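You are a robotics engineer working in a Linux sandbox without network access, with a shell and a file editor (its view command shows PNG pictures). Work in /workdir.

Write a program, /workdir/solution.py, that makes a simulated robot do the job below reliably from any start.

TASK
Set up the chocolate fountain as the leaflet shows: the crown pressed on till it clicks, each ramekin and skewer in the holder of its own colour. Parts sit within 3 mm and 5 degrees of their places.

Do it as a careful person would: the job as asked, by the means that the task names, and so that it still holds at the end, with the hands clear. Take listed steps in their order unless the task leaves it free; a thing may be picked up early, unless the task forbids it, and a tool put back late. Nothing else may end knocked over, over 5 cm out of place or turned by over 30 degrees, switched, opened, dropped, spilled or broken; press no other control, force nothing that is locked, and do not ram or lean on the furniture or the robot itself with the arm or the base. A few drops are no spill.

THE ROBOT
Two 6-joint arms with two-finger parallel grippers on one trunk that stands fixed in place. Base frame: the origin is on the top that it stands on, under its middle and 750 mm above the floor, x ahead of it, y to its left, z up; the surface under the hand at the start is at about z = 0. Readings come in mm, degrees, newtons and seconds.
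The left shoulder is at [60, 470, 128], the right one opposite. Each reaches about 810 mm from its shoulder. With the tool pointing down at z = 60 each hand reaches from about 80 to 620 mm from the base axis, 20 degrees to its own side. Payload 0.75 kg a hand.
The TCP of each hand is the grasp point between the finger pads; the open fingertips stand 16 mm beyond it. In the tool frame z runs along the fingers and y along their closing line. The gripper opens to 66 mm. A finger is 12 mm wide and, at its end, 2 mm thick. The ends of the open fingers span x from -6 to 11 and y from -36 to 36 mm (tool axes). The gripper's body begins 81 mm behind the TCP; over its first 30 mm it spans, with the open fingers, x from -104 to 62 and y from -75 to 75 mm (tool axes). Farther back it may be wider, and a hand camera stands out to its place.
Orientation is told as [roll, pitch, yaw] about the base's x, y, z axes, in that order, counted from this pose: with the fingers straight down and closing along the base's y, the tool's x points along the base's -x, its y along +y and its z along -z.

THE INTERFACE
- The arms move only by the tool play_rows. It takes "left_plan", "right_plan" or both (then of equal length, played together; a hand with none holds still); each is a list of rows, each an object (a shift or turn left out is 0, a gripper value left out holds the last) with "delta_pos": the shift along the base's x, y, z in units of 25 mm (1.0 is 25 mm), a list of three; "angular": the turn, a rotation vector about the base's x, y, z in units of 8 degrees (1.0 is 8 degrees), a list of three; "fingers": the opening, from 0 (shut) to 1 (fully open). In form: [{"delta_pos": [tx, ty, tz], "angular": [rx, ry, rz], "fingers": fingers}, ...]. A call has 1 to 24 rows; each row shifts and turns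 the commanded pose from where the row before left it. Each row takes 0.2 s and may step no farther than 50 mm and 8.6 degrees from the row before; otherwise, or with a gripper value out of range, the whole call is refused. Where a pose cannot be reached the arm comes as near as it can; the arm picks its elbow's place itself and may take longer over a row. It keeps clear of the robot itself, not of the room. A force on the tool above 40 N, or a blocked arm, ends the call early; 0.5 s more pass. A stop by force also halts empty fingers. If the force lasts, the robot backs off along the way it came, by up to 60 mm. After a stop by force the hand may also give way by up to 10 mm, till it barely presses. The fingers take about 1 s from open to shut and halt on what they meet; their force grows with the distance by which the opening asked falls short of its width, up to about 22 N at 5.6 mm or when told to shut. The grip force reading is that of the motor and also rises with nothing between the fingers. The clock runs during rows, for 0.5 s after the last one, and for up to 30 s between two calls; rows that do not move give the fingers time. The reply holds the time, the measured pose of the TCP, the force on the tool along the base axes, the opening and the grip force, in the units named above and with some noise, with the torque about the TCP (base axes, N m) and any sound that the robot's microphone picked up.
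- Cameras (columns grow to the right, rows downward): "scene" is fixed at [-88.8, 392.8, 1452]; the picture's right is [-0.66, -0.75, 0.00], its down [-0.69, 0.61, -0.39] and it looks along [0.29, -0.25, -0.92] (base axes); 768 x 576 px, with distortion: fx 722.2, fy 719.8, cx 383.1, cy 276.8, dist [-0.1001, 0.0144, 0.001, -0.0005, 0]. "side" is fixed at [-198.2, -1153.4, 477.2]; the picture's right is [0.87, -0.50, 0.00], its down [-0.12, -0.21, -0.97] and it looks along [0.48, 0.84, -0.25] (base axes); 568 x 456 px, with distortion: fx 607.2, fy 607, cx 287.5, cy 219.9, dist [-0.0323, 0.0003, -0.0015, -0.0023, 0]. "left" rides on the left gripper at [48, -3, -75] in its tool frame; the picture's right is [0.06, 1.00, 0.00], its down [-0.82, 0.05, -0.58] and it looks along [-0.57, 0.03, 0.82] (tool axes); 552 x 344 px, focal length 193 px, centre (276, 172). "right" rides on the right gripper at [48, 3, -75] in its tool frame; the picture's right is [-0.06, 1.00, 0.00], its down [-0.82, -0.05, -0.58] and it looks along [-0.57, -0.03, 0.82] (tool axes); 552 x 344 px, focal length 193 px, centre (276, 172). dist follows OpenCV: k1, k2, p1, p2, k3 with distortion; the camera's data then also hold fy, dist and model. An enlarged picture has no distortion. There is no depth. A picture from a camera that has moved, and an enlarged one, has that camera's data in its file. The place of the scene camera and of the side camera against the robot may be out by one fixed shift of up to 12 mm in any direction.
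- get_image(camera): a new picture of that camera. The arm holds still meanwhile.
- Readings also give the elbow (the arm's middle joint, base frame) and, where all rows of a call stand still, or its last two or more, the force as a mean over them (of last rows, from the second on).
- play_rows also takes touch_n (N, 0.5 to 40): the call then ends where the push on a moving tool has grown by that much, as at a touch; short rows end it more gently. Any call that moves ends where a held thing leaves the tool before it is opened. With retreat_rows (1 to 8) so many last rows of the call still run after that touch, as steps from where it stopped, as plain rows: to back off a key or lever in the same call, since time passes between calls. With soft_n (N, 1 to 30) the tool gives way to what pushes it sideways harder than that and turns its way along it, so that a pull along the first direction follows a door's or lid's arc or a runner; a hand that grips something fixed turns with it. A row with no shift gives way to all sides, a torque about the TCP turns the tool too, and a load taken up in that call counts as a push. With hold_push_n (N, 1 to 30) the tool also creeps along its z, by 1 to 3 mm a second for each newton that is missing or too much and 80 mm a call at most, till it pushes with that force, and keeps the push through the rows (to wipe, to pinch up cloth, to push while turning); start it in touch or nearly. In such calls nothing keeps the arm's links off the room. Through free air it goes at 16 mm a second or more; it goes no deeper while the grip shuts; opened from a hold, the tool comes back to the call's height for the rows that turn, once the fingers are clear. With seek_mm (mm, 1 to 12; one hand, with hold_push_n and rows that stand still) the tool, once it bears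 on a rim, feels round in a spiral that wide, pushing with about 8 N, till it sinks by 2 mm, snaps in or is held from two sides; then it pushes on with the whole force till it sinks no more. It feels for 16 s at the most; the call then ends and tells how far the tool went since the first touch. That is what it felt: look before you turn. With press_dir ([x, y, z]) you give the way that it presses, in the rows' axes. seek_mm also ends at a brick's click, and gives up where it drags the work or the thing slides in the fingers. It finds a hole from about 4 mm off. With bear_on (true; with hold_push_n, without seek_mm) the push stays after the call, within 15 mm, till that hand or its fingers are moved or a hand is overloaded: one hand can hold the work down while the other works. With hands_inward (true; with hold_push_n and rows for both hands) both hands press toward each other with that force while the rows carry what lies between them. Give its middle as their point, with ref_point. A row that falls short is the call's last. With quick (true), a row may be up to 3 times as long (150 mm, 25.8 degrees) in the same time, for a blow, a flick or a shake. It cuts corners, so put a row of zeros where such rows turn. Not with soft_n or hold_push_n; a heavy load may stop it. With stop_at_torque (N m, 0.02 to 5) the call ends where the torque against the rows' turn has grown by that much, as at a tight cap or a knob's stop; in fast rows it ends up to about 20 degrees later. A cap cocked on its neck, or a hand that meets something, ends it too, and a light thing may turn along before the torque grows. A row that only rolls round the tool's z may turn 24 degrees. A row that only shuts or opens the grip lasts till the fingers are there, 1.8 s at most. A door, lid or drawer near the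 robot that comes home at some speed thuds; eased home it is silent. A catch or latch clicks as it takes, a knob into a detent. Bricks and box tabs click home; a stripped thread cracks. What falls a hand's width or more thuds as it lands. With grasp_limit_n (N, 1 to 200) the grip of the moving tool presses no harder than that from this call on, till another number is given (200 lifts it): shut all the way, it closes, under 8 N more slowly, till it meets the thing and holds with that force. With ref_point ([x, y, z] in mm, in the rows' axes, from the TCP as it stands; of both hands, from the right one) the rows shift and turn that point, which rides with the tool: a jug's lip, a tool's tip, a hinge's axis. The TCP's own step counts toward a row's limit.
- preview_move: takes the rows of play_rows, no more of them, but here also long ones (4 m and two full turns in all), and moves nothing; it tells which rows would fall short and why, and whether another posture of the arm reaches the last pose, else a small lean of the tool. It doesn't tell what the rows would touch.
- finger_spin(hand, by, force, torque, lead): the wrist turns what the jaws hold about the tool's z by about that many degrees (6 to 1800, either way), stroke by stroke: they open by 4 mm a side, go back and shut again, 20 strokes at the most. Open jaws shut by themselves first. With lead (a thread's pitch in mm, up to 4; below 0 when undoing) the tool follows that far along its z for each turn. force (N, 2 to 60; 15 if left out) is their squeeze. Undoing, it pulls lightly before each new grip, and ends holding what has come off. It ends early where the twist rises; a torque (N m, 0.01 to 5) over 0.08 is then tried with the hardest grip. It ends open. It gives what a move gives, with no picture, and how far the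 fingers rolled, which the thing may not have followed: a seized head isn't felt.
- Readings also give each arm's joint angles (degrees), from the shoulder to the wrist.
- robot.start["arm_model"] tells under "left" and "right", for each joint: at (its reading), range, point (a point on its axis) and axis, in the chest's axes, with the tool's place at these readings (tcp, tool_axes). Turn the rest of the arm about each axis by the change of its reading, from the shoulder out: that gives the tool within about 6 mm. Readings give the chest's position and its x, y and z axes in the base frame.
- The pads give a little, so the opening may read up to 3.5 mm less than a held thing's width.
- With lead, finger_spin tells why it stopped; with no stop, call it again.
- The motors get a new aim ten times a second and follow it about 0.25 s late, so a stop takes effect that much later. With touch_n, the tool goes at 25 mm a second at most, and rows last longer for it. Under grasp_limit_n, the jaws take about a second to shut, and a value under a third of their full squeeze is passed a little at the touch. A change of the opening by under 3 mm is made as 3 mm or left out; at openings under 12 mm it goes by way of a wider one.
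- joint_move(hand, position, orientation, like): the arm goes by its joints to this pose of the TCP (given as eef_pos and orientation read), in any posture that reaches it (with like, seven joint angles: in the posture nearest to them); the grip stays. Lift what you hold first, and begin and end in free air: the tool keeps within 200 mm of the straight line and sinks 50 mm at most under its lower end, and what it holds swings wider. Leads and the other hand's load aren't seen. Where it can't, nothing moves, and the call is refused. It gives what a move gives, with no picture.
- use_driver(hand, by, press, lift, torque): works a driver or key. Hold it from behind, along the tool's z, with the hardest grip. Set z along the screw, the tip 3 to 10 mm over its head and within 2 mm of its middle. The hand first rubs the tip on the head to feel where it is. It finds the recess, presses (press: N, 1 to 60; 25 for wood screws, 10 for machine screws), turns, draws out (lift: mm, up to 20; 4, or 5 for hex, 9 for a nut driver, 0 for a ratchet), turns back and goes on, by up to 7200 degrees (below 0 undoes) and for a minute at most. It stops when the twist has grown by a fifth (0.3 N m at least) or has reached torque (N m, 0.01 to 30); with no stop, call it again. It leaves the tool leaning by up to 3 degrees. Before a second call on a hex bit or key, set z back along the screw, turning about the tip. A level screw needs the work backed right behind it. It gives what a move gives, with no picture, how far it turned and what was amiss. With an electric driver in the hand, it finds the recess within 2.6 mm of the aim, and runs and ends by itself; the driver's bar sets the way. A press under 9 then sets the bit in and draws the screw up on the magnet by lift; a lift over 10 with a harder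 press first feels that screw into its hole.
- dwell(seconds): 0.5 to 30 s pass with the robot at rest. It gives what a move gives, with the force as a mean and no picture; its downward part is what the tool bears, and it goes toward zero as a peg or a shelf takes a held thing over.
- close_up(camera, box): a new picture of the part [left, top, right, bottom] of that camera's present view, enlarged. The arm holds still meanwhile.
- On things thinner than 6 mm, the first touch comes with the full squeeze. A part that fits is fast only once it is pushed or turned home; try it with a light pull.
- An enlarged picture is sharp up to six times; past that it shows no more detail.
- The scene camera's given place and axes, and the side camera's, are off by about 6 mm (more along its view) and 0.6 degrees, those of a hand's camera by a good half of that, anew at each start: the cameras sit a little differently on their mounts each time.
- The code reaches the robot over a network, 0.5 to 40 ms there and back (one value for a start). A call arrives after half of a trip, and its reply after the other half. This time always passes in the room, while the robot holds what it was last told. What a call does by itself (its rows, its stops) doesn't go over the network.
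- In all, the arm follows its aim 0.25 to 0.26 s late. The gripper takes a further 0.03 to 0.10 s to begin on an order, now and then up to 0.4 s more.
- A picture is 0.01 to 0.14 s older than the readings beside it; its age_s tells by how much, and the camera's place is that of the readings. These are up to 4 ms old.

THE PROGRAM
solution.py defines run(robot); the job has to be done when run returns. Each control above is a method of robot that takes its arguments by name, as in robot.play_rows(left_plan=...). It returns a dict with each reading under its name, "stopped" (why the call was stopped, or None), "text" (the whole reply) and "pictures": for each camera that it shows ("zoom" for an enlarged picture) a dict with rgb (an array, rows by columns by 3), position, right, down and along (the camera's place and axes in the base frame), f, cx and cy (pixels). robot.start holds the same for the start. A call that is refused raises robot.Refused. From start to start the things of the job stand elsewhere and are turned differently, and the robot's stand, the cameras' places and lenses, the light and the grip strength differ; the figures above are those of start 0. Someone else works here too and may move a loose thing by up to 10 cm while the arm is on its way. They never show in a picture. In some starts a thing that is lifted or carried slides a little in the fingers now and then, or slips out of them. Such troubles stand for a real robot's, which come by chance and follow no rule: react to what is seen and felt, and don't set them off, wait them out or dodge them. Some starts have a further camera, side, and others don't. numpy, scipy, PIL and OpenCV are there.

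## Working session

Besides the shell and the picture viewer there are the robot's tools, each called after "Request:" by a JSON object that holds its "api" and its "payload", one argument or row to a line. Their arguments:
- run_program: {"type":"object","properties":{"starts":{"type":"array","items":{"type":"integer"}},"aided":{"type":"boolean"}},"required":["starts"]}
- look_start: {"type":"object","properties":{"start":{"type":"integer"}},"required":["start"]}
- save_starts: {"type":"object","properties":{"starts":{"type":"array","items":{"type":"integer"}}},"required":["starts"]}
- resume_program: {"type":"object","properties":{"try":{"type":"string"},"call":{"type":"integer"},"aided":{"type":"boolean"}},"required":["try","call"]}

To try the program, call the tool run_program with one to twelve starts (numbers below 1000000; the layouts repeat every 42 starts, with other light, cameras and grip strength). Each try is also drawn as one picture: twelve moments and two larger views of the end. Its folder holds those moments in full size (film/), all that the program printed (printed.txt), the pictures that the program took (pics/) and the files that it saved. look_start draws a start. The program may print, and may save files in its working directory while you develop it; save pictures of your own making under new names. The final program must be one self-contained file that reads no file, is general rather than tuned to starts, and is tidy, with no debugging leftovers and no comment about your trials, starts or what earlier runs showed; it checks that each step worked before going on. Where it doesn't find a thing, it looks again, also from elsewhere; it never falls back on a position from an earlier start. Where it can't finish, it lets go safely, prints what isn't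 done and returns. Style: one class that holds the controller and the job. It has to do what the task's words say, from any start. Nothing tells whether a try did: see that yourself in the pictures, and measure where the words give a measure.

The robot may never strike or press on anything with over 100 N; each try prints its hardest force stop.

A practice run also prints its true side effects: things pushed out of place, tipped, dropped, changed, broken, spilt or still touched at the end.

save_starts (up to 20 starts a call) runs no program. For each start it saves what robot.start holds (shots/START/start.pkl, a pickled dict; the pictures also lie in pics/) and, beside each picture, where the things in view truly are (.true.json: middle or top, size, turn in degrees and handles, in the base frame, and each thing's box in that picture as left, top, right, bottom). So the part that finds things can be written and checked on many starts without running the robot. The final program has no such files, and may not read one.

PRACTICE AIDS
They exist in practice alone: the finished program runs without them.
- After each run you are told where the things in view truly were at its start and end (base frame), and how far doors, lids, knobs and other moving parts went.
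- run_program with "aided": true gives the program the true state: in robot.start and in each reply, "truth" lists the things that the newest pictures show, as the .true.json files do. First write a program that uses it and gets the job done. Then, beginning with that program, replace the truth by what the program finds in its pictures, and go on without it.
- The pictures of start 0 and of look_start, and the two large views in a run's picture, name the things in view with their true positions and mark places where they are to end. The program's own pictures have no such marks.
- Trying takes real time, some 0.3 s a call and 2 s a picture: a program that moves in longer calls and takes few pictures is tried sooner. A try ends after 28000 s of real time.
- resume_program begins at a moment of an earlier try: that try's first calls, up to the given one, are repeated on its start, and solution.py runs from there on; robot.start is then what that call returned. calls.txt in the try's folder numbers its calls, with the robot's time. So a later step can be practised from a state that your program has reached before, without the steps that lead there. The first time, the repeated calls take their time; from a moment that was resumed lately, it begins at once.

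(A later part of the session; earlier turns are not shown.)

```bash
cd /workdir/dev && cat src/c_kinds.py && cat harness.py mk.sh t14.py dbg.py && cat ../solution.py
```

```text
# ---------------------------------------------------------------- the job

def kind(width, low, depth, lean, rests, lift, seat, gates, guide=None):
    """How a kind of part is found, held and fitted.

    width: across the place where it is gripped; low: height on it of the fingers' lowest corner;
    depth: how far the fingertips reach past its axis; lean: the tool's best angle to that axis;
    rests: tilts in which it may lie about; lift: how far it is raised to come free;
    seat: height of its foot over the base's; guide: the part that it is lined up with;
    gates: for each narrow place on the way down, the height over the seat at which it is met,
    the height on the part that meets it, and how nearly it has to be hit.
    """
    return Record(width=width, low=low, depth=depth, lean=lean, rests=rests, lift=lift, seat=seat,
                  gates=gates, guide=guide)


KINDS = {
    "ramekin": kind(54, 16, 13, 15, (0, 22, 69, 90), 30, 12, [(6, 0, 1.0)]),
    "basin": kind(58, 6, 7, 10, (0, 8), 30, 66, [(18, 0, 0.8), (6, 0, 0.9)]),
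    "auger": kind(9, 126, 10, 20, (0, 90), 35, 69.7, [(14.3, 0, 0.8)]),
    "tower": kind(42, 59, 13, 45, (0, 87), 30, 69.7, [(142, 0, 2.0), (124, 0, 0.9), (12.3, 0, 0.9)], "auger"),
    "large tier": kind(49.2, 20.3, 5, 20, (0, 12), 30, 107.7, [(88, 16, 2.5), (53, 16, 1.5), (28, 16, 0.5)], "tower"),
    "medium tier": kind(43.2, 17.3, 5, 20, (0, 13), 30, 138.7, [(60, 13, 2.5), (48, 13, 1.5), (25, 13, 0.5)], "tower"),
    "small tier": kind(37.2, 15.3, 5, 20, (0, 15), 30, 165.7, [(35, 11, 2.5), (23, 11, 0.5)], "tower"),
    "crown": kind(50, 14, 8, 20, (0, 25, 68, 90), 30, 190.4, [(21, 0, 2.5), (9.3, 0, 0.5)], "tower"),
    "skewer": kind(12, 108, 13, 15, (0, 88), 42, 12, [(30, 0, 1.2)]),
}
BY_THE_ROD = kind(4, 60, 9, 70, (), 42, None, [])
STACK = ("basin", "auger", "tower", "large tier", "medium tier", "small tier", "crown")
BOARD_TOP = 12.0
BOARD = (np.array([-277.0, -143.0]), np.array([33.0, 702.0]))
WORKSPACE = [(x, y) for x in (210, 460) for y in (-440, -200, 40, 280, 500)]
CELL = 127
FOUND = 0.42


"""Development wrapper: records calls, logs steps and draws every fit."""
import sys,os,time,pickle,traceback,copy
import numpy as np, cv2
cv2.setNumThreads(1)
import job as J, dbg
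LOG=None; N=[0]; T0=time.time(); REC=[]
def log(*a): print('%4d'%N[0],*a,file=LOG,flush=True)
class Tap:
    def __init__(s,robot): s.robot=robot; s.start=robot.start; s.Refused=robot.Refused
    def __getattr__(s,name):
        def call(**kw):
            r=getattr(s.robot,name)(**kw); N[0]+=1
            keep={k:v for k,v in r.items() if k!='pictures'}
            if r.get('pictures'): keep['pictures']={k:{**p,'rgb':cv2.imencode('.jpg',p['rgb'],[1,97,cv2.IMWRITE_JPEG_SAMPLING_FACTOR,cv2.IMWRITE_JPEG_SAMPLING_FACTOR_444])[1]} for k,p in r['pictures'].items()}
            pickle.dump((name,kw,keep),s.f); s.f.flush()
            if r.get('stopped'): log('STOP',r['stopped'])
            for line in r.get('text','').splitlines():
                if 'sound' in line.lower() or 'heard' in line.lower() or 'note' in line.lower(): log('TEXT',line[:200])
            return r
        return call
def tilt(F): return np.degrees(np.arccos(np.clip(F[2,2],-1,1)))
def fmt(F): return 'None' if F is None else '%s t%.1f'%(F[:3,3].round(1),tilt(F))
FITS=[]
def shot(view,bodies,others,label):
    im=dbg.overlay(view,bodies,others,size=400); cv2.putText(im,'%d %s'%(N[0],label),(4,16),0,.5,(0,255,255),1,cv2.LINE_AA)
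    cv2.imwrite('fits/%04d_%d.jpg'%(N[0],len([f for f in FITS if f==N[0]])),im[...,::-1]); FITS.append(N[0])
def wrap(name,after=None,before=None):
    old=getattr(J.FountainJob,name)
    def new(s,*a,**k):
        b=before(s,*a,**k) if before else None
        r=old(s,*a,**k)
        if after: after(s,r,b,*a,**k)
        return r
    setattr(J.FountainJob,name,new)
LAST={}
oldloc=J.locate
def locate(view,bodies,centre,doubt,others=(),**k):
    f=oldloc(view,bodies,centre,doubt,others,**k); LAST.update(view=view,bodies=bodies,fit=f,others=others)
    who=sys._getframe(1).f_code.co_name
    if who not in('fit_part','find_rack'):
        log('   locate',who,bodies[0][0][0].name,'score %.2f n %d'%(f.score,len(f.edges.points)),f.motion[:3].round(1),np.degrees(f.motion[3:6]).round(2),'sd',np.sqrt(np.diag(f.doubt))[:3] if f.score else '')
        shot(view,[(s,f.move@F) for s,F in bodies],others,'%s %.2f'%(who,f.score))
    return f
J.locate=locate
def a_fit(s,r,b,view,name,frame,shift,tl,others):
    LAST['part']=r
    who=sys._getframe(2).f_code.co_name
    if who in('<listcomp>',) or (who=='search' and tl==6): return
    log('   fit',who,name,'%.2f'%r[0],fmt(r[1]),'moved',(s.middle(name,r[1])-s.middle(name,frame)).round(1),'%.1fdeg'%np.degrees(J.angle_between(r[1][:3,2],frame[:3,2])))
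    shot(view,[(J.SHAPES[name],r[1])],others,'%s %.2f'%(name,r[0]))
wrap('fit_part',a_fit)
def state(s): return {k:v for k,v in s.__dict__.items() if k not in('robot',)}
def dump(s,tag): pickle.dump(state(s),open('state_%s.pkl'%tag,'wb'))
def a_cal(s,r,b):
    for a in s.arms.values(): log('CAL',a.side,np.degrees(a.offsets),a.shoulder-J.SHOULDERS[a.side],a.mount[:3,3]-a.told_mount[:3,3],'%.4f'%a.lens)
    log('CAL base',fmt(s.base.frame),'%.0fs'%(time.time()-T0))
wrap('calibrate',a_cal)
def a_survey(s,r,b):
    log('SURVEY rack',fmt(s.rack),'%.0fs'%(time.time()-T0))
    for p in s.parts: log('  ',p.kind,None if p.frame is None else (s.middle(p.kind,p.frame).round(0),round(float(tilt(p.frame)))),p.colour if p.kind in('ramekin','skewer') else '',None if p.holder is None else round(np.degrees(np.arctan2(p.holder[1],p.holder[0]))))
wrap('survey',a_survey)
def b_inst(s,part): log('INSTALL',part.kind,fmt(part.frame),'%.0fs'%(time.time()-T0)); dump(s,'%04d'%N[0])
def a_inst(s,r,b,part):
    off=J.inverse(s.seat(part))@part.frame if part.frame is not None else None; log('DONE' if part.placed else 'NOT SEATED',part.kind,fmt(off))
wrap('install',a_inst,b_inst)
wrap('plan',lambda s,r,b,part,*a,**k: log('  plan',None if r is None else (r.arm.side,r.lean,round(float(r.cost),1)),'%.1fs'%(time.time()-b)),lambda s,*a,**k: time.time())
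def a_settle(s,r,b,arm,goal,point,*a): log('  settle',N[0]-b,(J.apply(s.tool(arm),point)-J.apply(goal,point)).round(1))
wrap('settle',a_settle,lambda s,*a:N[0])
wrap('grip',lambda s,r,b,arm,o: log('  grip',o,'->',s.reading[arm.side+'_opening'],s.reading[arm.side+'_grasp_force']))
def a_follow(s,r,b,arm,path,learn=1.0):
    if learn==0 and arm.part:
        want=J.chain(arm.shoulder,path[-1])[0]; log('  push','h %.1f'%s.height_over_seat(arm,arm.part),'short',(s.tool(arm)[:3,3]-want[:3,3]).round(1),'F',s.reading[arm.side+'_ft_force'])
wrap('follow',a_follow)
wrap('travel',lambda s,r,b,arm,goal: log('  travel',arm.side,np.degrees(goal).round(),'err',(s.tool(arm)[:3,3]-J.chain(arm.shoulder,goal)[0][:3,3]).round(1)))
def run(robot,body=None):
    global LOG
    LOG=open('log.txt','w'); os.makedirs('fits',exist_ok=True); tap=Tap(robot); tap.__dict__['f']=open('calls.pkl','wb'); pickle.dump(robot.start,tap.f)
    try:
        (body or J.run)(tap)
    except Exception: log(traceback.format_exc()); print(traceback.format_exc()[-400:])
    log('END %.0fs cpu %.0fs'%(time.time()-T0,time.process_time()))
#!/bin/sh
cd /workdir/dev; cat src/a_geometry.py src/b_vision.py src/c_kinds.py src/d_job.py > job.py; python -c "import job"
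from common import *; from dbg import *; import job as J, time, types
s=load(4); p=s['pictures']['scene']; print({k:v for k,v in p.items() if k!='rgb'})
class R:
    start=s
j=J.FountainJob(R); 
for a in j.arms.values():
    print(np.degrees(j.joints(a)), j.tool(a)[:3,3], a.mount[:3,3]); print(J.chain(a.shoulder,np.radians([np.sign(a.shoulder[1])*50,-15,85,0,100,0]))[0][:3,2:].T)
for b in ((297,-29),(397,71),(397,-29),(297,71)):
    j.base=J.Record(kind='base',frame=J.pose(position=b+(12,)),held=False); j.fixtures=[j.base]
    for a in j.arms.values(): a.parked=True
    print([len(j.lookouts(a)) for a in j.arms.values()])
import job as J, cv2, numpy as np
from mont import montage
np.set_printoptions(precision=2, suppress=True, linewidth=170)
def overlay(v,bodies,others=(),size=380,pad=25,ghost=None):
    e=J.visible_edges(v,bodies,others,gap=5,most=500)
    if not len(e.points): return cv2.resize(v.rgb,(size,size))
    u=J.pixels(v,e.points); c=(u.min(0)+u.max(0))/2; h=(u.max(0)-u.min(0)).max()/2+pad; s=size/2/h
    A=np.array([[s,0,size/2-s*c[0]],[0,s,size/2-s*c[1]]]); rgb=v.rgb.copy(); m=cv2.morphologyEx(v.mask,cv2.MORPH_GRADIENT,np.ones((2,2)))>0; rgb[m]=(0,90,255)
    im=cv2.warpAffine(rgb,A,(size,size),flags=cv2.INTER_CUBIC)
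    for p in u*s+A[:,2]: cv2.circle(im,tuple(np.rint(p*16).astype(int).tolist()),11,(0,255,0),-1,cv2.LINE_AA,4)
    return im
import os; os.environ['OPENBLAS_NUM_THREADS']='1'
import sys; sys.path.insert(0,'/workdir/dev')
from harness import run
```

```bash
cd /workdir/dev && sed -n 1,400p src/d_job.py
```

```text
class FountainJob:
    """The controller of both arms and the job that they do."""

    def __init__(self, robot):
        self.robot = robot
        self.reading = robot.start
        self.overview = robot.start["pictures"]["scene"]
        self.scene_fix = np.eye(4)
        self.arms = {side: self.new_arm(side) for side in SHOULDERS}
        self.base = self.rack = None
        self.fixtures = []
        self.parts = []

    def new_arm(self, side):
        tool, picture = self.read_tool(side), self.robot.start["pictures"][side]
        mount = inverse(tool) @ camera_pose(picture)
        return Record(side=side, command=tool, sag=TYPICAL_SAG.copy(), way=np.zeros(6), picture=picture,
                      offsets=np.zeros(6), shoulder=np.array(SHOULDERS[side]), told_mount=mount, mount=mount,
                      lens=1.0, opening=FULL_OPENING, part=None, hold=None, parked=False)

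    # ------------------------------------------------------------ moving

    def read_tool(self, side):
        rotation = Rotation.from_euler("xyz", self.reading[side + "_orientation"], degrees=True).as_matrix()
        return pose(rotation @ DOWNWARD, self.reading[side + "_eef_pos"])

    def read_joints(self, side, tool=None):
        told = np.radians(self.reading[side + "_joint angles"])[[0, 1, 3, 4, 5, 6]] * JOINT_SIGNS[side]
        joints = solve(SHOULDERS[side], self.read_tool(side) if tool is None else tool, told)
        return joints if abs(joints - told).max() < 2 * DEG else told

    def joints(self, arm):
        return self.read_joints(arm.side) + arm.offsets

    def tool(self, arm):
        return chain(arm.shoulder, self.joints(arm))[0]

    def play(self, arm, targets, **options):
        """Sends the poses as rows.  False if the robot stopped short."""
        rows = []
        for target in targets:
            shift = target[:3, 3] - arm.command[:3, 3]
            rotation = to_vector(target[:3, :3] @ arm.command[:3, :3].T) / DEG
            count = max(1, math.ceil(max(norm(shift) / 49, norm(rotation) / 8.5)))
            rows += [{"delta_pos": (shift / count / 25).tolist(), "angular": (rotation / count / 8).tolist(),
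                      "fingers": 0.0 if arm.part else arm.opening / FULL_OPENING}] * count
            arm.command = target
        for first in range(0, len(rows), 24):
            self.reading = self.robot.play_rows(**{arm.side + "_plan": rows[first:first + 24]}, **options)
            if self.reading["stopped"]:
                arm.command, arm.way = self.read_tool(arm.side), np.zeros(6)
                return False
        return True

    def follow(self, arm, path, learn=1.0):
        """Moves through the joint angles, leading each joint by its sag and its friction."""
        start = self.joints(arm)
        passed, moved, commands = start, np.zeros(6, bool), []
        arm.way, arm.parked = 0.6 * arm.way, False
        for joints in path:
            moving = abs(joints - passed) > LEAST_STEP
            arm.way = np.where(moving, np.sign(joints - passed), arm.way)
            passed, moved = np.where(moving, joints, passed), moved | moving
            commands.append(passed - arm.offsets + arm.sag + FRICTION_LAG * arm.way)
        through = self.play(arm, chain(SHOULDERS[arm.side], np.array(commands + commands[-1:]))[0])
        if through:
            arm.sag = np.clip(arm.sag + learn * moved * (passed - self.joints(arm)), -2.5 * DEG, 2.5 * DEG)
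        return through

    def line(self, arm, goal, step):
        """Joint angles along the straight way of the tool to the goal."""
        start, joints = self.tool(arm), self.joints(arm)
        shift, rotation = goal[:3, 3] - start[:3, 3], to_vector(goal[:3, :3] @ start[:3, :3].T)
        count, path = math.ceil(max(norm(shift) / step, norm(rotation) / (5 * DEG), 1)), []
        for share in np.arange(1, count + 1) / count:
            joints = solve(arm.shoulder, pose(from_vector(share * rotation) @ start[:3, :3],
                                              start[:3, 3] + share * shift), joints)
            path.append(joints)
        if np.isnan(path).any():
            raise RuntimeError("out of reach")
        return path

    def glide(self, arm, goal, step=12, learn=0.5):
        if not self.follow(arm, self.line(arm, goal, step), learn):
            raise RuntimeError("the arm was stopped: " + self.reading["stopped"])

    def settle(self, arm, goal, point, aside, below, above):
        """Corrects the tool's pose till a point that rides with it is near enough to its aim."""
        for _ in range(7):
            tool = self.tool(arm)
            error = apply(tool, point) - apply(goal, point)
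            level = -below <= error[2] <= above
            if level and norm(error[:2]) <= aside and norm(to_vector(tool[:3, :3] @ goal[:3, :3].T)) < DEG:
                return
            self.glide(arm, shifted(goal, UP * (error[2] - 0.3) * level), step=4)

    def grip(self, arm, opening):
        self.reading = self.robot.play_rows(**{arm.side + "_plan": [{"fingers": opening / FULL_OPENING}]})

    # ------------------------------------------------------------ keeping clear

    def spheres(self, arm, joints, opening, load=None):
        """Centres and radii of spheres that cover the arm and the load, a part and its hold."""
        tool, (shoulder, elbow, _, wrist) = chain(arm.shoulder, joints)
        hand = [finger_spheres(round(opening)), GRIPPER]
        if load:
            points = apply(load[1], surface_points(load[0].kind))
            hand.append(np.c_[points, np.zeros(len(points))])
        hand = np.concatenate(hand)
        links = [wrist + share * (elbow - wrist) for share in np.linspace(0, 1, 7)]
        links += [elbow + share * (shoulder - elbow) for share in (0.2, 0.4, 0.6)]
        return (np.concatenate([apply(tool, hand[:, :3]), np.stack(links, -2)], -2),
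                np.r_[hand[:, 3], np.full(len(links), 40)])

    def on_board(self, points, margin):
        local = apply(inverse(self.rack), points)[..., :2]
        return ((local > BOARD[0] - margin) & (local < BOARD[1] + margin)).all(-1)

    def clearance(self, arm, joints, opening, load=None, ignore=(), close=()):
        """For each set of joint angles, the least gap to the room.  Near the close parts less will do."""
        centres, radii = self.spheres(arm, joints, opening, load)
        points = centres.reshape(-1, 3)
        gap = np.minimum(norm(points[:, :2]) - 45, 60)
        if self.rack is not None:
            x, y, z = apply(inverse(self.rack), points).T
            gap = np.minimum(gap, np.maximum.reduce([(30 - x + 0.25 * z) * 0.97, z - 330, abs(y - 277) - 260]))
            gap = np.minimum(gap, np.maximum(points[:, 1] + 560, points[:, 2] - 70))
            gap = np.minimum(gap, points[:, 2] - BOARD_TOP * self.on_board(points, 8) + 4)
        for thing in self.fixtures + self.parts:
            if thing.frame is not None and not thing.held and not any(thing is other for other in ignore):
                slack = 6 * any(thing is other for other in close)
                gap = np.minimum(gap, distance_from(SHAPES[thing.kind], thing.frame, points) + slack)
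        for other in self.arms.values():
            if other is not arm and not other.parked:
                for centre, radius in zip(*self.spheres(other, self.joints(other), other.opening)):
                    gap = np.minimum(gap, norm(points - centre) - radius)
        return (gap.reshape(centres.shape[:-1]) - radii).min(-1)

    def travel(self, arm, goal):
        """Takes the shortest clear way to the goal's joint angles, if need be over raised waypoints."""
        start = self.joints(arm)
        load = (arm.part, arm.hold) if arm.part else None
        opening = max(arm.opening, self.reading[arm.side + "_opening"])
        ends = self.clearance(arm, np.array([start, goal]), opening, load)
        routes = [self.joint_path(arm, [start, first, second, goal])
                  for first in self.raised(arm, start) for second in self.raised(arm, goal)]
        for path, gone in sorted(routes, key=lambda route: route[1][-1]):
            need = np.minimum(18, np.minimum(ends[0] + 0.2 * gone, ends[1] + 0.2 * (gone[-1] - gone)) - 3)
            if (self.clearance(arm, path, opening, load) >= need).all():
                break
        else:
            raise RuntimeError("no clear way")
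        if not self.follow(arm, np.r_[path[3:-1:3], path[-2:]]):
            raise RuntimeError("the arm was stopped: " + self.reading["stopped"])
        if abs(self.joints(arm) - goal).max() > 8 * DEG:
            raise RuntimeError("the arm did not arrive")

    @staticmethod
    def raised(arm, joints):
        tool = chain(arm.shoulder, joints)[0]
        inward = -polar(1, joints[0] / DEG)
        offsets = np.array([up * UP + back * inward for up, back in
                            ((40, 0), (30, 60), (100, 0), (100, 90), (170, 40), (170, 160), (260, 120), (260, 260))])
        found = solve(arm.shoulder, shifted(tool, offsets), joints)
        return [joints] + list(found[((found > LOWEST) & (found < HIGHEST)).all(1)])

    @staticmethod
    def joint_path(arm, stations):
        """Joint angles through the stations in steps of about 12 mm, and the way gone at each."""
        path, gone = [stations[0]], [0.0]
        for start, end in zip(stations, stations[1:]):
            tools = chain(arm.shoulder, np.linspace(start, end, 5))[0]
            length = max(norm(np.diff(tools[:, :3, 3], axis=0)).sum(), 250 * abs(end - start).max())
            count = math.ceil(length / 12)
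            path += list(np.linspace(start, end, count + 1)[1:])
            gone += list(np.linspace(gone[-1], gone[-1] + length, count + 1)[1:])
        return np.array(path), np.array(gone)

    def park(self, arm):
        """Folds the arm away to its own side, out of the scene camera's view."""
        if not arm.parked:
            side = np.sign(arm.shoulder[1])
            self.travel(arm, np.radians([side * 50, -15, 85, 0, 100, 0]))
            arm.parked = True

    # ------------------------------------------------------------ looking

    def take_view(self, camera, points=None, margin=0.0):
        """A view from the scene or a hand camera, enlarged to the points and a margin round them."""
        arm = self.arms.get(camera)
        whole = arm.picture if arm else self.overview
        height, width = whole["rgb"].shape[:2]
        centre, half = np.array([width, height]) / 2, height / 2
        if points is not None:
            frame = self.tool(arm) @ arm.mount if arm else self.scene_fix @ camera_pose(whole)
            local = apply(inverse(frame), np.reshape(points, (-1, 3)))
            depth = np.maximum(local[:, 2:], 30)
            flat = local[:, :2] / depth
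            if whole.get("dist") is not None:
                flat = flat * (1 + whole["dist"][0] * (flat ** 2).sum(1, keepdims=True))
            low, high = (np.clip((whole["cx"], whole["cy"]) + whole["f"] * corner, 0, (width, height))
                         for corner in ((flat - margin / depth).min(0), (flat + margin / depth).max(0)))
            half = np.clip(((high - low) / (width, height)).max(), 1 / 6, 1) * height / 2
            centre = (low + high) / 2
        reach = np.array([half * width / height, half])
        centre = np.clip(centre, reach, (width, height) - reach)
        box = np.clip(np.r_[centre - reach, centre + reach], 0, (width, height) * 2)
        picture = self.robot.close_up(camera=camera, box=box.tolist())["pictures"]["zoom"]
        if not arm:
            return make_view(picture, self.scene_fix @ camera_pose(picture))
        told = self.read_joints(camera, camera_pose(picture) @ inverse(arm.told_mount))
        view = make_view(picture, chain(arm.shoulder, told + arm.offsets)[0] @ arm.mount, arm.lens)
        view.told = told
        self.mask_fingers(arm, view)
        return view

    def mask_fingers(self, arm, view):
        inner = self.reading[arm.side + "_opening"] / 2
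        for side in (-1, 1):
            sections = [pixels(view, apply(inverse(arm.mount), [
                (x, side * y, z + 1) for x in (low - 1, high + 1) for y in (inner - 0.3, inner + thick + 3)]))
                for z, low, high, thick in FINGER[:-1]]
            for pair in zip(sections, sections[1:]):
                cv2.fillConvexPoly(view.mask, cv2.convexHull(np.concatenate(pair).astype(np.int32)), 1)

    def bodies(self, things):
        return [(SHAPES[thing.kind], thing.frame) for thing in things]

    def others(self, things):
        return self.bodies(other for other in self.fixtures + self.parts
                           if other.frame is not None and not any(other is thing for thing in things))

    @staticmethod
    def middle(name, frame):
        return apply(frame, SHAPES[name][0].middle)

    def fit_part(self, view, name, frame, shift, tilt, others):
        """Score and pose of a part that lies within about shift mm and tilt degrees of frame."""
        best = None
        for spin in np.arange(6 if name == "auger" else 1) * np.pi / 3:
            guess = frame @ pose(turn(2, spin))
            fit = locate(view, [(SHAPES[name], guess)], self.middle(name, guess),
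                         doubt_of(guess, shift, tilt, 25 if name == "auger" else 0.1), others)
            if best is None or fit.merit > best[0].merit:
                best = fit, fit.move @ guess
        return best[0].score, best[1]

    def look_at(self, camera, part, shift, tilt, view=None):
        """Finds a part again near where it should be.  False if it doesn't show there."""
        view = view or self.take_view(camera, apply(part.frame, surface_points(part.kind)), 6 + 2 * np.max(shift))
        others = self.others([part])
        score, frame = self.fit_part(view, part.kind, part.frame, shift, tilt, others)
        if score < FOUND + 0.1:
            wider = self.fit_part(view, part.kind, part.frame, 2.5 * np.asarray(shift), 3 * tilt, others)
            if wider[0] > score + 0.05:
                score, frame = wider
        if score >= FOUND:
            part.frame = frame
        return score >= FOUND

    def look_in_hand(self, arm, view=None):
        """Measures how the part really sits between the fingers."""
        part = arm.part
        if self.reading[arm.side + "_opening"] < arm.opening - 5:
            raise RuntimeError("the " + part.kind + " slipped out")
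        part.frame = self.tool(arm) @ arm.hold
        view = view or self.take_view(arm.side, apply(part.frame, surface_points(part.kind)), 10)
        tool = view.frame @ inverse(arm.mount)
        part.frame = tool @ arm.hold
        if not self.look_at(arm.side, part, 1.5, 2.5, view):
            raise RuntimeError("the " + part.kind + " doesn't show in the hand")
        arm.hold = inverse(tool) @ part.frame

    # ------------------------------------------------------------ calibrating

    def find_base(self):
        view = self.take_view("scene")
        frames = [pose(turn(2, yaw * DEG), (x, y, BOARD_TOP))
                  for yaw in range(0, 360, 8) for x in (350,) for y in (-110, 130)]
        rough = sorted(scan(view, SHAPES["base"], frames, 130, 6), key=lambda found: -found[0])[:4]
        view = self.take_view("scene", rough[0][1][:3, 3], 180)
        fits = [(locate(view, [(SHAPES["base"], frame)], frame[:3, 3], doubt_of(frame, 7, 0.7, 4)), frame)
                for _, frame in rough]
        fit, frame = max(fits, key=lambda pair: pair[0].score)
        if fit.score < 0.35:
            raise RuntimeError("the base doesn't show")
        return fit.move @ frame

    def lookouts(self, arm):
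        """Joint angles from which the hand camera sees the base in many different ways."""
        centre = self.base.frame[:3, 3] + 40 * UP
        bearing = math.atan2(*(centre - arm.shoulder)[1::-1]) / DEG
        found = []
        for aside, lean, roll in ((0, 5, 0), (-35, 20, 0), (-20, 30, 70), (0, 40, 110), (0, 25, 30), (15, -10, 0),
                                  (40, 20, 0), (20, 30, -70), (0, 40, -110)):
            rotation = turn(2, (bearing + aside) * DEG) @ turn(1, -lean * DEG) @ DOWNWARD @ turn(2, roll * DEG)
            camera = pose(rotation) @ arm.mount
            tools = pose(rotation, centre - camera[:3, 3] - np.arange(200, 400, 20)[:, None] * camera[:3, 2])
            for joints in solve(arm.shoulder, tools):
                if self.strain(joints) < 6:
                    centres, radii = self.spheres(arm, joints, FULL_OPENING)
                    if (centres[:, 2] - radii)[:-3].min() > 195 and self.clearance(arm, joints, FULL_OPENING) > 30:
                        found.append(joints)
                        break
        return found

    def calibrate(self):
        """Finds each arm's joint offsets and camera mount, and the base's true place, from views of it."""
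        sightings, rough = [], self.base.frame
        for arm in self.arms.values():
            for joints in self.lookouts(arm):
                self.travel(arm, joints)
                view = self.take_view(arm.side, apply(self.base.frame, circle(140, 20, 12)), 15)
                doubt = np.diag([6.0] * 3 + [3 * DEG] * 3) ** 2
                fit = locate(view, self.bodies([self.base]), view.frame[:3, 3], doubt, lens_doubt=0.01)
                if fit.score >= FOUND:
                    loose = fit.doubt + np.diag([0.4] * 3 + [0.1 * DEG] * 3 + [0.001]) ** 2
                    sightings.append(Record(side=arm.side, told=view.told, lens=arm.lens * (1 + fit.motion[6]),
                                            camera=inverse(fit.move @ self.base.frame) @ view.frame,
                                            weight=inverse(np.linalg.cholesky(loose))))
                    self.adjust(sightings, rough)
            self.park(arm)
            if sum(seen.side == arm.side for seen in sightings) < 4:
                raise RuntimeError("the " + arm.side + " hand's camera doesn't see the base")

    def adjust(self, sightings, rough):
        spread = np.r_[10, 10, DEG, np.tile(np.r_[np.radians([1, 1.5, 1.5, 2, 2, 3]), [2] * 3, [4] * 3,
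                                                  [0.4 * DEG] * 3, 0.008], 2)]

        def errors(values):
            values = values * spread
            self.base.frame = pose(turn(2, math.atan2(rough[1, 0], rough[0, 0]) + values[2]),
                                   np.r_[rough[:2, 3] + values[:2], BOARD_TOP])
            out = [values / spread]
            for arm, own in zip(self.arms.values(), values[3:].reshape(2, -1)):
                arm.offsets, arm.shoulder, arm.lens = own[:6], SHOULDERS[arm.side] + own[6:9], 1 + own[15]
                arm.mount = arm.told_mount @ twist(own[9:15], np.zeros(3))
                mine = [seen for seen in sightings if seen.side == arm.side]
                if mine:
                    model = chain(arm.shoulder, np.array([seen.told for seen in mine]) + arm.offsets)[0] @ arm.mount
                    real = self.base.frame @ np.array([seen.camera for seen in mine])
                    off = np.c_[model[:, :3, 3] - real[:, :3, 3],
                                to_vector(model[:, :3, :3] @ np.swapaxes(real[:, :3, :3], 1, 2)),
                                [seen.lens - arm.lens for seen in mine]]
                    out += [seen.weight @ row for seen, row in zip(mine, off)]
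            return np.concatenate(out)

        errors(least_squares(errors, np.zeros(len(spread)), loss="soft_l1", f_scale=2, max_nfev=12).x)

    def register_scene(self):
        """Corrects the scene camera's pose so that it shows the base where the hands found it."""
        view = self.take_view("scene", self.base.frame[:3, 3], 170)
        centre = self.base.frame[:3, 3]
        lever = np.eye(6)
        lever[:3, 3:] = np.cross(np.eye(3), centre - view.frame[:3, 3]).T
        doubt = lever @ np.diag([7.0] * 3 + [0.5 * DEG] * 3) ** 2 @ lever.T
        fit = locate(view, self.bodies([self.base]), centre, doubt)
        if fit.score >= 0.35:
            self.scene_fix = inverse(fit.move) @ self.scene_fix

    # ------------------------------------------------------------ finding the parts

    @staticmethod
    def resting_poses(name, tilts, place):
        middle, frames = SHAPES[name][0].middle, []
        for tilt in tilts:
            count = max(1, round(2 * np.pi * math.sin(tilt * DEG) * SHAPES[name][0].radius / 10))
            for bearing in np.arange(count) * 2 * np.pi / count:
                rotation = turn(2, bearing) @ turn(1, tilt * DEG)
                height = -(surface_points(name) @ rotation[2]).min() + (BOARD_TOP / 2 if tilt else BOARD_TOP)
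                frames.append(pose(rotation, np.r_[place - (rotation @ middle)[:2], height]))
        return frames

    def is_free(self, part, frame):
        """Whether the part could lie there without being inside something else."""
        points = apply(frame, surface_points(part.kind))
        centre = self.middle(part.kind, frame)
        if not 50 < centre[0] < 620 or not -570 < centre[1] < 640 or not -9 < points[:, 2].min() < 130:
            return False
        for thing in self.fixtures + self.parts:
            if thing is not part and thing.frame is not None and thing.kind not in ("stand", "rack"):
                there = self.middle(thing.kind, thing.frame)
                reach = SHAPES[thing.kind][0].profile[:, 0].max()
                if norm((centre - there)[:2]) < 0.8 * reach and thing.kind != "base":
                    return False
                if (distance_from(SHAPES[thing.kind], thing.frame, points) < 1).mean() > 0.08:
                    return False
        return True

    def search(self, part, tiles, scans):
        """Looks for the part all over the tiles, first upright, then in every way that it can lie."""
        name, rests = part.kind, KINDS[part.kind].rests
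        best = (0.0, None)
        for tilts in (rests[:1], rests):
            found = []
            for tilt, (k, (place, view)) in itertools.product(tilts, enumerate(tiles)):
                if (name, tilt, k) not in scans:
                    scans[name, tilt, k] = [(score, frame, view) for score, frame in scan(
                        view, SHAPES[name], self.resting_poses(name, [tilt], place), CELL, 5)]
                found += scans[name, tilt, k]
```

```bash
cd /workdir/dev && sed -n 400,760p src/d_job.py; cat common.py
```

```text
                found += scans[name, tilt, k]
            found.sort(key=lambda item: -item[0])
            found = list(itertools.islice((item for item in found if self.is_free(part, item[1])), 80))
            if not found:
                continue
            places = np.array([np.r_[self.middle(name, frame), 30 * frame[:3, 2]] for _, frame, _ in found])
            fits = [self.fit_part(found[k][2], name, found[k][1], (4, 4, 6), 6, self.others([part]))
                    for k in peaks(places, np.array([item[0] for item in found]), 4 * len(tilts), 12)]
            for _, frame in sorted(fits, key=lambda fit: -fit[0])[:len(tilts)]:
                view = self.take_view("scene", apply(frame, surface_points(name)), 15)
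                score, frame = self.fit_part(view, name, frame, (2, 2, 5), 5, self.others([part]))
                if score > best[0] and self.is_free(part, frame):
                    best = score, frame, view
                if best[0] > 0.7:
                    break
            if best[0] > 0.7:
                break
        if best[0] >= FOUND:
            part.frame = best[1]
            part.colour = self.part_colour(part, best[2])

    def part_colour(self, part, view):
        if part.kind == "ramekin":
            points = circle(25.9, 35.1, 60) if part.frame[2, 2] > 0.6 else circle(27.1, 24, 60)
            points = apply(part.frame, points)
            return colour_at(view, points[np.argsort(points[:, 2])[40:]], self.bodies([part]))
        points = np.concatenate([circle(5.6, 126.8, 16), circle(3, 128.1, 16), circle(6.1, 105, 16)])
        return colour_at(view, apply(part.frame, points), self.bodies([part]))

    def take_tiles(self):
        square = np.array([(x, y, z) for x in (-CELL, CELL) for y in (-CELL, CELL) for z in (0, 60)])
        return [(np.array(place), self.take_view("scene", square + np.r_[place, 0], 45)) for place in WORKSPACE]

    def find_rack(self, tiles):
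        found = []
        for place, view in tiles:
            frames = [pose(turn(2, yaw * DEG), np.r_[place, 2 * BOARD_TOP]) for yaw in (-6, -3, 0, 3, 6)]
            found += scan(view, SHAPES["full rack"], frames, CELL, 3)
        fits = []
        rough = max(found, key=lambda item: item[0])[1]
        view = self.take_view("scene", apply(rough, [(0, y, z) for y in (-150, 150) for z in (0, 130)]), 15)
        for frame in (rough @ pose(position=(0, 39 * k, 0)) for k in range(-2, 3)):
            fit = locate(view, [(SHAPES["full rack"], frame)], frame[:3, 3], doubt_of(frame, 3, 0.3, 2))
            fits.append((fit.score, fit.move @ frame))
        score, frame = max(fits, key=lambda fit: fit[0])
        if score < 0.25:
            raise RuntimeError("the skewers' rack doesn't show")
        return frame, view

    def add_part(self, name, frame=None):
        self.parts.append(Record(kind=name, frame=frame, colour=None, holder=None, held=False, placed=False))
        return self.parts[-1]

    def survey(self):
        """Finds all parts, and for each ramekin and skewer the holder of its colour."""
        tiles, scans = self.take_tiles(), {}
        rack, view = self.find_rack(tiles)
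        self.rack = pose(rack[:3, :3], rack[:3, 3] * (1, 1, 0))
        self.fixtures.append(Record(kind="rack", frame=rack, held=False))
        for socket in SOCKETS:
            part = self.add_part("skewer", rack @ pose(position=socket))
            fit = locate(view, self.bodies([part]), part.frame[:3, 3], doubt_of(part.frame, 0.7, 2), self.others([part]))
            part.frame = fit.move @ part.frame
            part.colour = self.part_colour(part, view)
        for name in ("basin", "large tier", "medium tier", "small tier", "tower", "auger") + ("ramekin",) * 3 + ("crown",):
            part = self.add_part(name)
            self.search(part, tiles, scans)
            if name == "auger" and part.frame is not None:
                self.fixtures.append(Record(kind="stand", frame=part.frame, held=False))
        view = self.take_view("scene", self.base.frame[:3, 3], 150)
        for name, places, radius, height in (("ramekin", RINGS, 25.8, 18.1), ("skewer", TUBES, 6.6, 42.1)):
            parts = [part for part in self.parts if part.kind == name and part.colour is not None]
            colours = np.array([colour_at(view, apply(self.base.frame, at + circle(radius, height, 40)),
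                                          self.bodies([self.base])) for at in places])
            for i, k in zip(*linear_sum_assignment([norm(colours - part.colour) ** 2 for part in parts])):
                parts[i].holder = places[k]

    def find_again(self, part):
        """With the arms out of the way, checks where the loose parts are and seeks those that have gone."""
        for arm in self.arms.values():
            self.park(arm)
        if part.frame is not None and self.look_at("scene", part, (2, 2, 3), 3):
            return
        part.frame = None
        self.search(part, self.take_tiles(), {})

    # ------------------------------------------------------------ choosing grips

    @staticmethod
    def strain(joints):
        """How awkward a posture is; infinite where the arm can't take it."""
        bend, wrist = joints[..., 2] - ELBOW_STRAIGHT, abs(joints[..., 4])
        margin = np.minimum(joints - LOWEST, HIGHEST - joints).min(-1)
        cost = (np.maximum(0, 45 - bend / DEG) / 22) ** 2 + (np.maximum(0, 30 - wrist / DEG) / 12) ** 2
        cost = cost + (joints[..., 3] / 1.3) ** 2 + (joints[..., 5] / 2.5) ** 2 + np.maximum(0, 15 - margin / DEG) / 10
        return np.where((margin > 5 * DEG) & (bend > 15 * DEG) & (wrist > 8 * DEG), cost, np.inf)

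    @staticmethod
    def hold_for(grip, lean):
        """The part's pose in the tool's frame when the tool leans by so many degrees from its axis."""
        rotation = turn(1, -lean * DEG) @ DOWNWARD
        height = grip.low + grip.depth * math.cos(lean * DEG) + 6.25 * abs(math.sin(lean * DEG))
        return inverse(pose(rotation, height * UP - rotation @ (3.2, 0, FINGER[0, 0] - grip.depth)))

    @staticmethod
    def wide_enough(grip):
        return min(FULL_OPENING, max(grip.width + 12, 24))

    @staticmethod
    def way_out(tool, frame, name):
        """The shift that takes the open fingers off a part."""
        back = -tool[..., :3, 2] + 0.4 * UP
        tips = apply(inverse(frame), apply(tool, (3, 0, FINGER[0, 0])))
        above = np.maximum(0, SHAPES[name][0].profile[:, 1].max() - tips[..., 2])
        return back / norm(back)[..., None] * (28 + np.minimum(above, 25))[..., None]

    def stances(self, arm, part, grip, hold, frame, rise, spins, ignore=()):
        """Cost and tool pose for each way round a part at frame: to come or go open, and to lift or lower it."""
        tools = frame @ pose(turn(2, spins)) @ inverse(hold)
        out = self.way_out(tools, frame, part.kind)
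        joints = solve(arm.shoulder, tools)
        cost = self.strain(joints)
        moves = [solve(arm.shoulder, shifted(tools, shift), joints) for shift in (out / 2, out, rise * UP / 2, rise * UP)]
        for moved in moves:
            cost = np.maximum(cost, self.strain(moved))
            cost[abs(moved - joints).max(1) > 50 * DEG] = np.inf
        able = np.flatnonzero(cost < np.inf)
        if len(able):
            was, part.frame, held, part.held = part.frame, frame, part.held, False
            gaps = [self.clearance(arm, posture[able], self.wide_enough(grip), ignore=ignore, close=[part]) + more
                    for posture, more in ((joints, 0), (moves[0], 0), (moves[1], -3))]
            part.frame, part.held = was, held
            gaps += [self.clearance(arm, posture[able], grip.width, ignore=(part,) + ignore) for posture in moves[2:]]
            gaps = np.array(gaps)
            cost[able] += np.where(gaps.min(0) < 2.5, np.inf, (np.maximum(0, 14 - gaps) ** 2).sum(0) / 50)
        return cost, tools

    def best_stance(self, arm, part, grip, hold, frame, rise, near=None, ignore=()):
        """The cheapest of the stances; with near, among those close to that tool pose."""
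        spins = np.arange(0, 360, 10) * DEG
        if near is not None:
            between = inverse(frame) @ near @ hold
            spins = math.atan2(between[1, 0] - between[0, 1], between[0, 0] + between[1, 1]) + np.r_[0, spins[1:4] / 2, -spins[1:4] / 2]
        cost, tools = self.stances(arm, part, grip, hold, frame, rise, spins, ignore)
        if near is not None:
            cost[1:] += 2
        return cost.min(), tools[cost.argmin()]

    def plan(self, part, goal, rise, arms=None, grip=None):
        """The best arm and lean to take the part where it lies and bring it to the goal, or None."""
        grip, best = grip or KINDS[part.kind], None
        for arm, lean in itertools.product(arms or self.arms.values(), range(-80, 90, 5)):
            cost = ((lean - grip.lean) / 30) ** 2
            if best is None or cost < best.cost:
                hold = self.hold_for(grip, lean)
                more, tool = self.best_stance(arm, part, grip, hold, part.frame, grip.lift)
                if more < np.inf and goal is not None:
                    more += self.best_stance(arm, part, grip, hold, goal, rise)[0]
                if cost + more < (best.cost if best else np.inf):
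                    best = Record(cost=cost + more, arm=arm, grip=grip, hold=hold, tool=tool, lean=lean)
        return best

    # ------------------------------------------------------------ taking and placing

    def seat(self, part):
        """Where the part belongs, given what has been put up so far."""
        details = KINDS[part.kind]
        if details.guide == "tower":
            return self.part("tower").frame @ pose(position=(details.seat - KINDS["tower"].seat) * UP)
        return self.base.frame @ pose(position=details.seat * UP + (0 if part.holder is None else part.holder))

    def part(self, name):
        return next(part for part in self.parts if part.kind == name)

    def pick(self, part, plan):
        """Looks at the part from close by, grips it and lifts it."""
        arm, grip = plan.arm, plan.grip
        arm.opening = self.wide_enough(grip)
        tool = plan.tool
        self.travel(arm, solve(arm.shoulder, shifted(tool, self.way_out(tool, part.frame, part.kind)),
                               solve(arm.shoulder, tool)))
        if not self.look_at(arm.side, part, 3, 3):
            raise RuntimeError("the " + part.kind + " is not where it was")
        cost, tool = self.best_stance(arm, part, grip, plan.hold, part.frame, grip.lift, near=tool)
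        if cost == np.inf:
            raise RuntimeError("no room for the fingers at the " + part.kind)
        out = self.way_out(tool, part.frame, part.kind)
        self.glide(arm, shifted(tool, 0.6 * out))
        self.glide(arm, shifted(tool, 0.1 * out), step=8)
        self.settle(arm, tool, (3, 0, 8), 1.2, 0.8, 1.3)
        self.grip(arm, 0)
        width = self.reading[arm.side + "_opening"]
        if not max(grip.width - 6, 0.3) < width < grip.width + 4:
            raise RuntimeError("the grip on the " + part.kind + " failed")
        arm.part, arm.hold, arm.opening, part.held = part, inverse(self.tool(arm)) @ part.frame, width, True
        self.glide(arm, shifted(self.tool(arm), grip.lift * UP), step=8)

    def look_at_seat(self, arm, part, point):
        """Measures the part in the hand and what it goes on, both in one view where that can be."""
        part.frame = self.tool(arm) @ arm.hold
        guide = KINDS[part.kind].guide
        own = apply(part.frame, surface_points(part.kind))
        seat = self.seat(part)
        if guide == "tower":
            group = [other for other in self.parts if other.placed and other.kind in STACK[2:]]
            view = self.take_view(arm.side, np.r_[own, apply(group[0].frame, [(0, 0, 130), (0, 0, 60)])], 20)
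            self.look_in_hand(arm, view)
            doubt = doubt_of(seat, 1.5, 0.6)
        else:
            group = [self.base] + [other for other in self.parts if other.placed and other.kind in ("ramekin", "basin")]
            self.look_in_hand(arm)
            view = self.take_view(arm.side)
            doubt = doubt_of(seat, 2, 0.3, 0.6)
        fit = locate(view, self.bodies(group), point, doubt, self.others(group))
        if fit.score < FOUND - 0.1:
            return False
        for thing in group + [other for other in self.parts if other.placed and guide != "tower"
                              and not any(other is member for member in group)]:
            thing.frame = fit.move @ thing.frame
        return True

    def over_seat(self, arm, part, height):
        """The tool's pose that holds the part so high over its seat, turned as it is now."""
        seat = self.seat(part)
        frame = with_axis(self.tool(arm) @ arm.hold, seat[:3, 2])
        return pose(frame[:3, :3], apply(seat, height * UP)) @ inverse(arm.hold)

    def height_over_seat(self, arm, part):
        return apply(inverse(self.seat(part)), apply(self.tool(arm), arm.hold[:3, 3]))[2]

    def press_down(self, arm, part, height, step=4):
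        self.follow(arm, self.line(arm, self.over_seat(arm, part, height), step), learn=0)
        return self.height_over_seat(arm, part)

    def pass_gate(self, arm, part, height, level, aside):
        """Lines the part up over a narrow place and lowers it in; backs off and tries again if it sticks."""
        for attempt in range(7):
            if self.height_over_seat(arm, part) < height + 1.5 or self.height_over_seat(arm, part) > height + 9:
                self.glide(arm, self.over_seat(arm, part, height + 6), step=8)
            if aside < 2:
                self.look_at_seat(arm, part, apply(self.seat(part), (height + level) * UP))
            nudge = polar(1.5 * aside * (attempt > 1), 144 * attempt)
            self.settle(arm, shifted(self.over_seat(arm, part, height + 4), nudge), apply(arm.hold, level * UP),
                        aside, 2.5, 4)
            if aside >= 2:
                return
            for push in (8, 14):
                goal = shifted(self.over_seat(arm, part, height - push), nudge)
                self.follow(arm, self.line(arm, goal, 3), learn=0)
                if self.height_over_seat(arm, part) < height - 3.5:
                    return
        raise RuntimeError("the " + part.kind + " doesn't go in")

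    def place(self, arm, part):
        """Brings the held part over its seat and lowers it home."""
        details = KINDS[part.kind]
        rise = details.gates[0][0] + 22
        self.look_in_hand(arm)
        cost, tool = self.best_stance(arm, part, details, arm.hold, self.seat(part), rise)
        if cost == np.inf:
            raise RuntimeError("the " + part.kind + " can't be placed as it is held")
        self.travel(arm, solve(arm.shoulder, shifted(tool, rise * UP), solve(arm.shoulder, tool)))
        self.look_at_seat(arm, part, self.seat(part)[:3, 3])
        self.glide(arm, self.over_seat(arm, part, rise - 10))
        for gate in details.gates:
            self.pass_gate(arm, part, *gate)
        for push in (4, 10, 18):
            if self.press_down(arm, part, -push, step=6) < 1.0:
                break
        self.release(arm)

    def release(self, arm):
        """Eases the push, opens the fingers and draws the hand away."""
        part, tool = arm.part, self.tool(arm)
        self.follow(arm, [self.joints(arm)], learn=0)
        part.frame, part.held = tool @ arm.hold, False
        arm.part, arm.opening = None, min(FULL_OPENING, max(arm.opening + 14, 24))
        self.grip(arm, arm.opening)
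        self.glide(arm, shifted(tool, self.way_out(tool, part.frame, part.kind)), step=8)

    def is_seated(self, part):
        off = inverse(self.seat(part)) @ part.frame
        return norm(off[:2, 3]) < 2.5 and abs(off[2, 3]) < 2.0 and angle_between(off[:3, 2], UP) < 4 * DEG

    def make_room(self, arm):
        for other in self.arms.values():
            if other is not arm:
                self.park(other)

    def hand_over(self, part):
        """Passes a skewer from the hand that reaches it to the hand that reaches its holder."""
        details = KINDS[part.kind]
        meeting = pose(position=(self.base.frame[0, 3] - 150, 0, 190))
        first = self.plan(part, meeting, 0, grip=BY_THE_ROD)
        if first is None:
            raise RuntimeError("no hand reaches the skewer")
        giver, taker = first.arm, next(arm for arm in self.arms.values() if arm is not first.arm)
        self.pick(part, first)
        self.look_in_hand(giver)
        self.travel(giver, solve(giver.shoulder, self.best_stance(giver, part, BY_THE_ROD, giver.hold, meeting, 0)[1]))
        self.look_in_hand(giver)
        second = self.plan(part, self.seat(part), details.gates[0][0] + 22, arms=[taker])
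        if second is None:
            raise RuntimeError("the other hand can't take the skewer")
        taker.opening = self.wide_enough(details)
        out = self.way_out(second.tool, part.frame, part.kind)
        self.travel(taker, solve(taker.shoulder, shifted(second.tool, out)))
        if not self.look_at(taker.side, part, 3, 2):
            raise RuntimeError("the skewer doesn't show in the other hand")
        tool = self.best_stance(taker, part, details, second.hold, part.frame, 0, near=second.tool)[1]
        self.glide(taker, shifted(tool, 0.6 * out))
        self.glide(taker, shifted(tool, 0.1 * out), step=8)
        self.settle(taker, tool, (3, 0, 8), 0.8, 2, 2)
        self.grip(taker, 0)
        taker.part, taker.hold = part, inverse(self.tool(taker)) @ part.frame
        taker.opening = self.reading[taker.side + "_opening"]
        giver.part, giver.opening = None, 30
        self.grip(giver, giver.opening)
        away = self.tool(giver)
        self.glide(giver, shifted(away, -90 * away[:3, 2]), step=20)
        return taker

    def install(self, part):
        """Puts one part in its place and checks it there."""
        rise = KINDS[part.kind].gates[0][0] + 22
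        plan = self.plan(part, self.seat(part), rise)
        if plan:
            arm = plan.arm
            self.make_room(arm)
            self.pick(part, plan)
        elif part.kind == "skewer":
            arm = self.hand_over(part)
        else:
            raise RuntimeError("no grip suits the " + part.kind)
        self.place(arm, part)
        part.placed = self.look_at(arm.side, part, 1.5, 2) and self.is_seated(part)

    def run(self):
        for arm in self.arms.values():
            self.follow(arm, self.line(arm, shifted(self.tool(arm), max(0, 320 - self.tool(arm)[2, 3]) * UP), 30))
        for arm in self.arms.values():
            self.park(arm)
        self.base = Record(kind="base", frame=self.find_base(), held=False)
        self.fixtures.append(self.base)
        self.calibrate()
        self.register_scene()
        self.survey()
        for name in ("ramekin",) + STACK + ("skewer",):
            for part in [part for part in self.parts if part.kind == name]:
                self.install(part)
        for arm in self.arms.values():
            self.park(arm)


def run(robot):
    FountainJob(robot).run()
import pickle,json,glob,os
import numpy as np
def load(s): return pickle.load(open(f'/workdir/shots/{s}/start.pkl','rb'))
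def truth(s):
    T={}
    for f in glob.glob(f'/workdir/shots/{s}/pics/*.true.json'):
        for t in json.load(open(f))['things']:
            T[(t['name'],tuple(t['centre']))]=t
    return [T[k] for k in sorted(T)]
```

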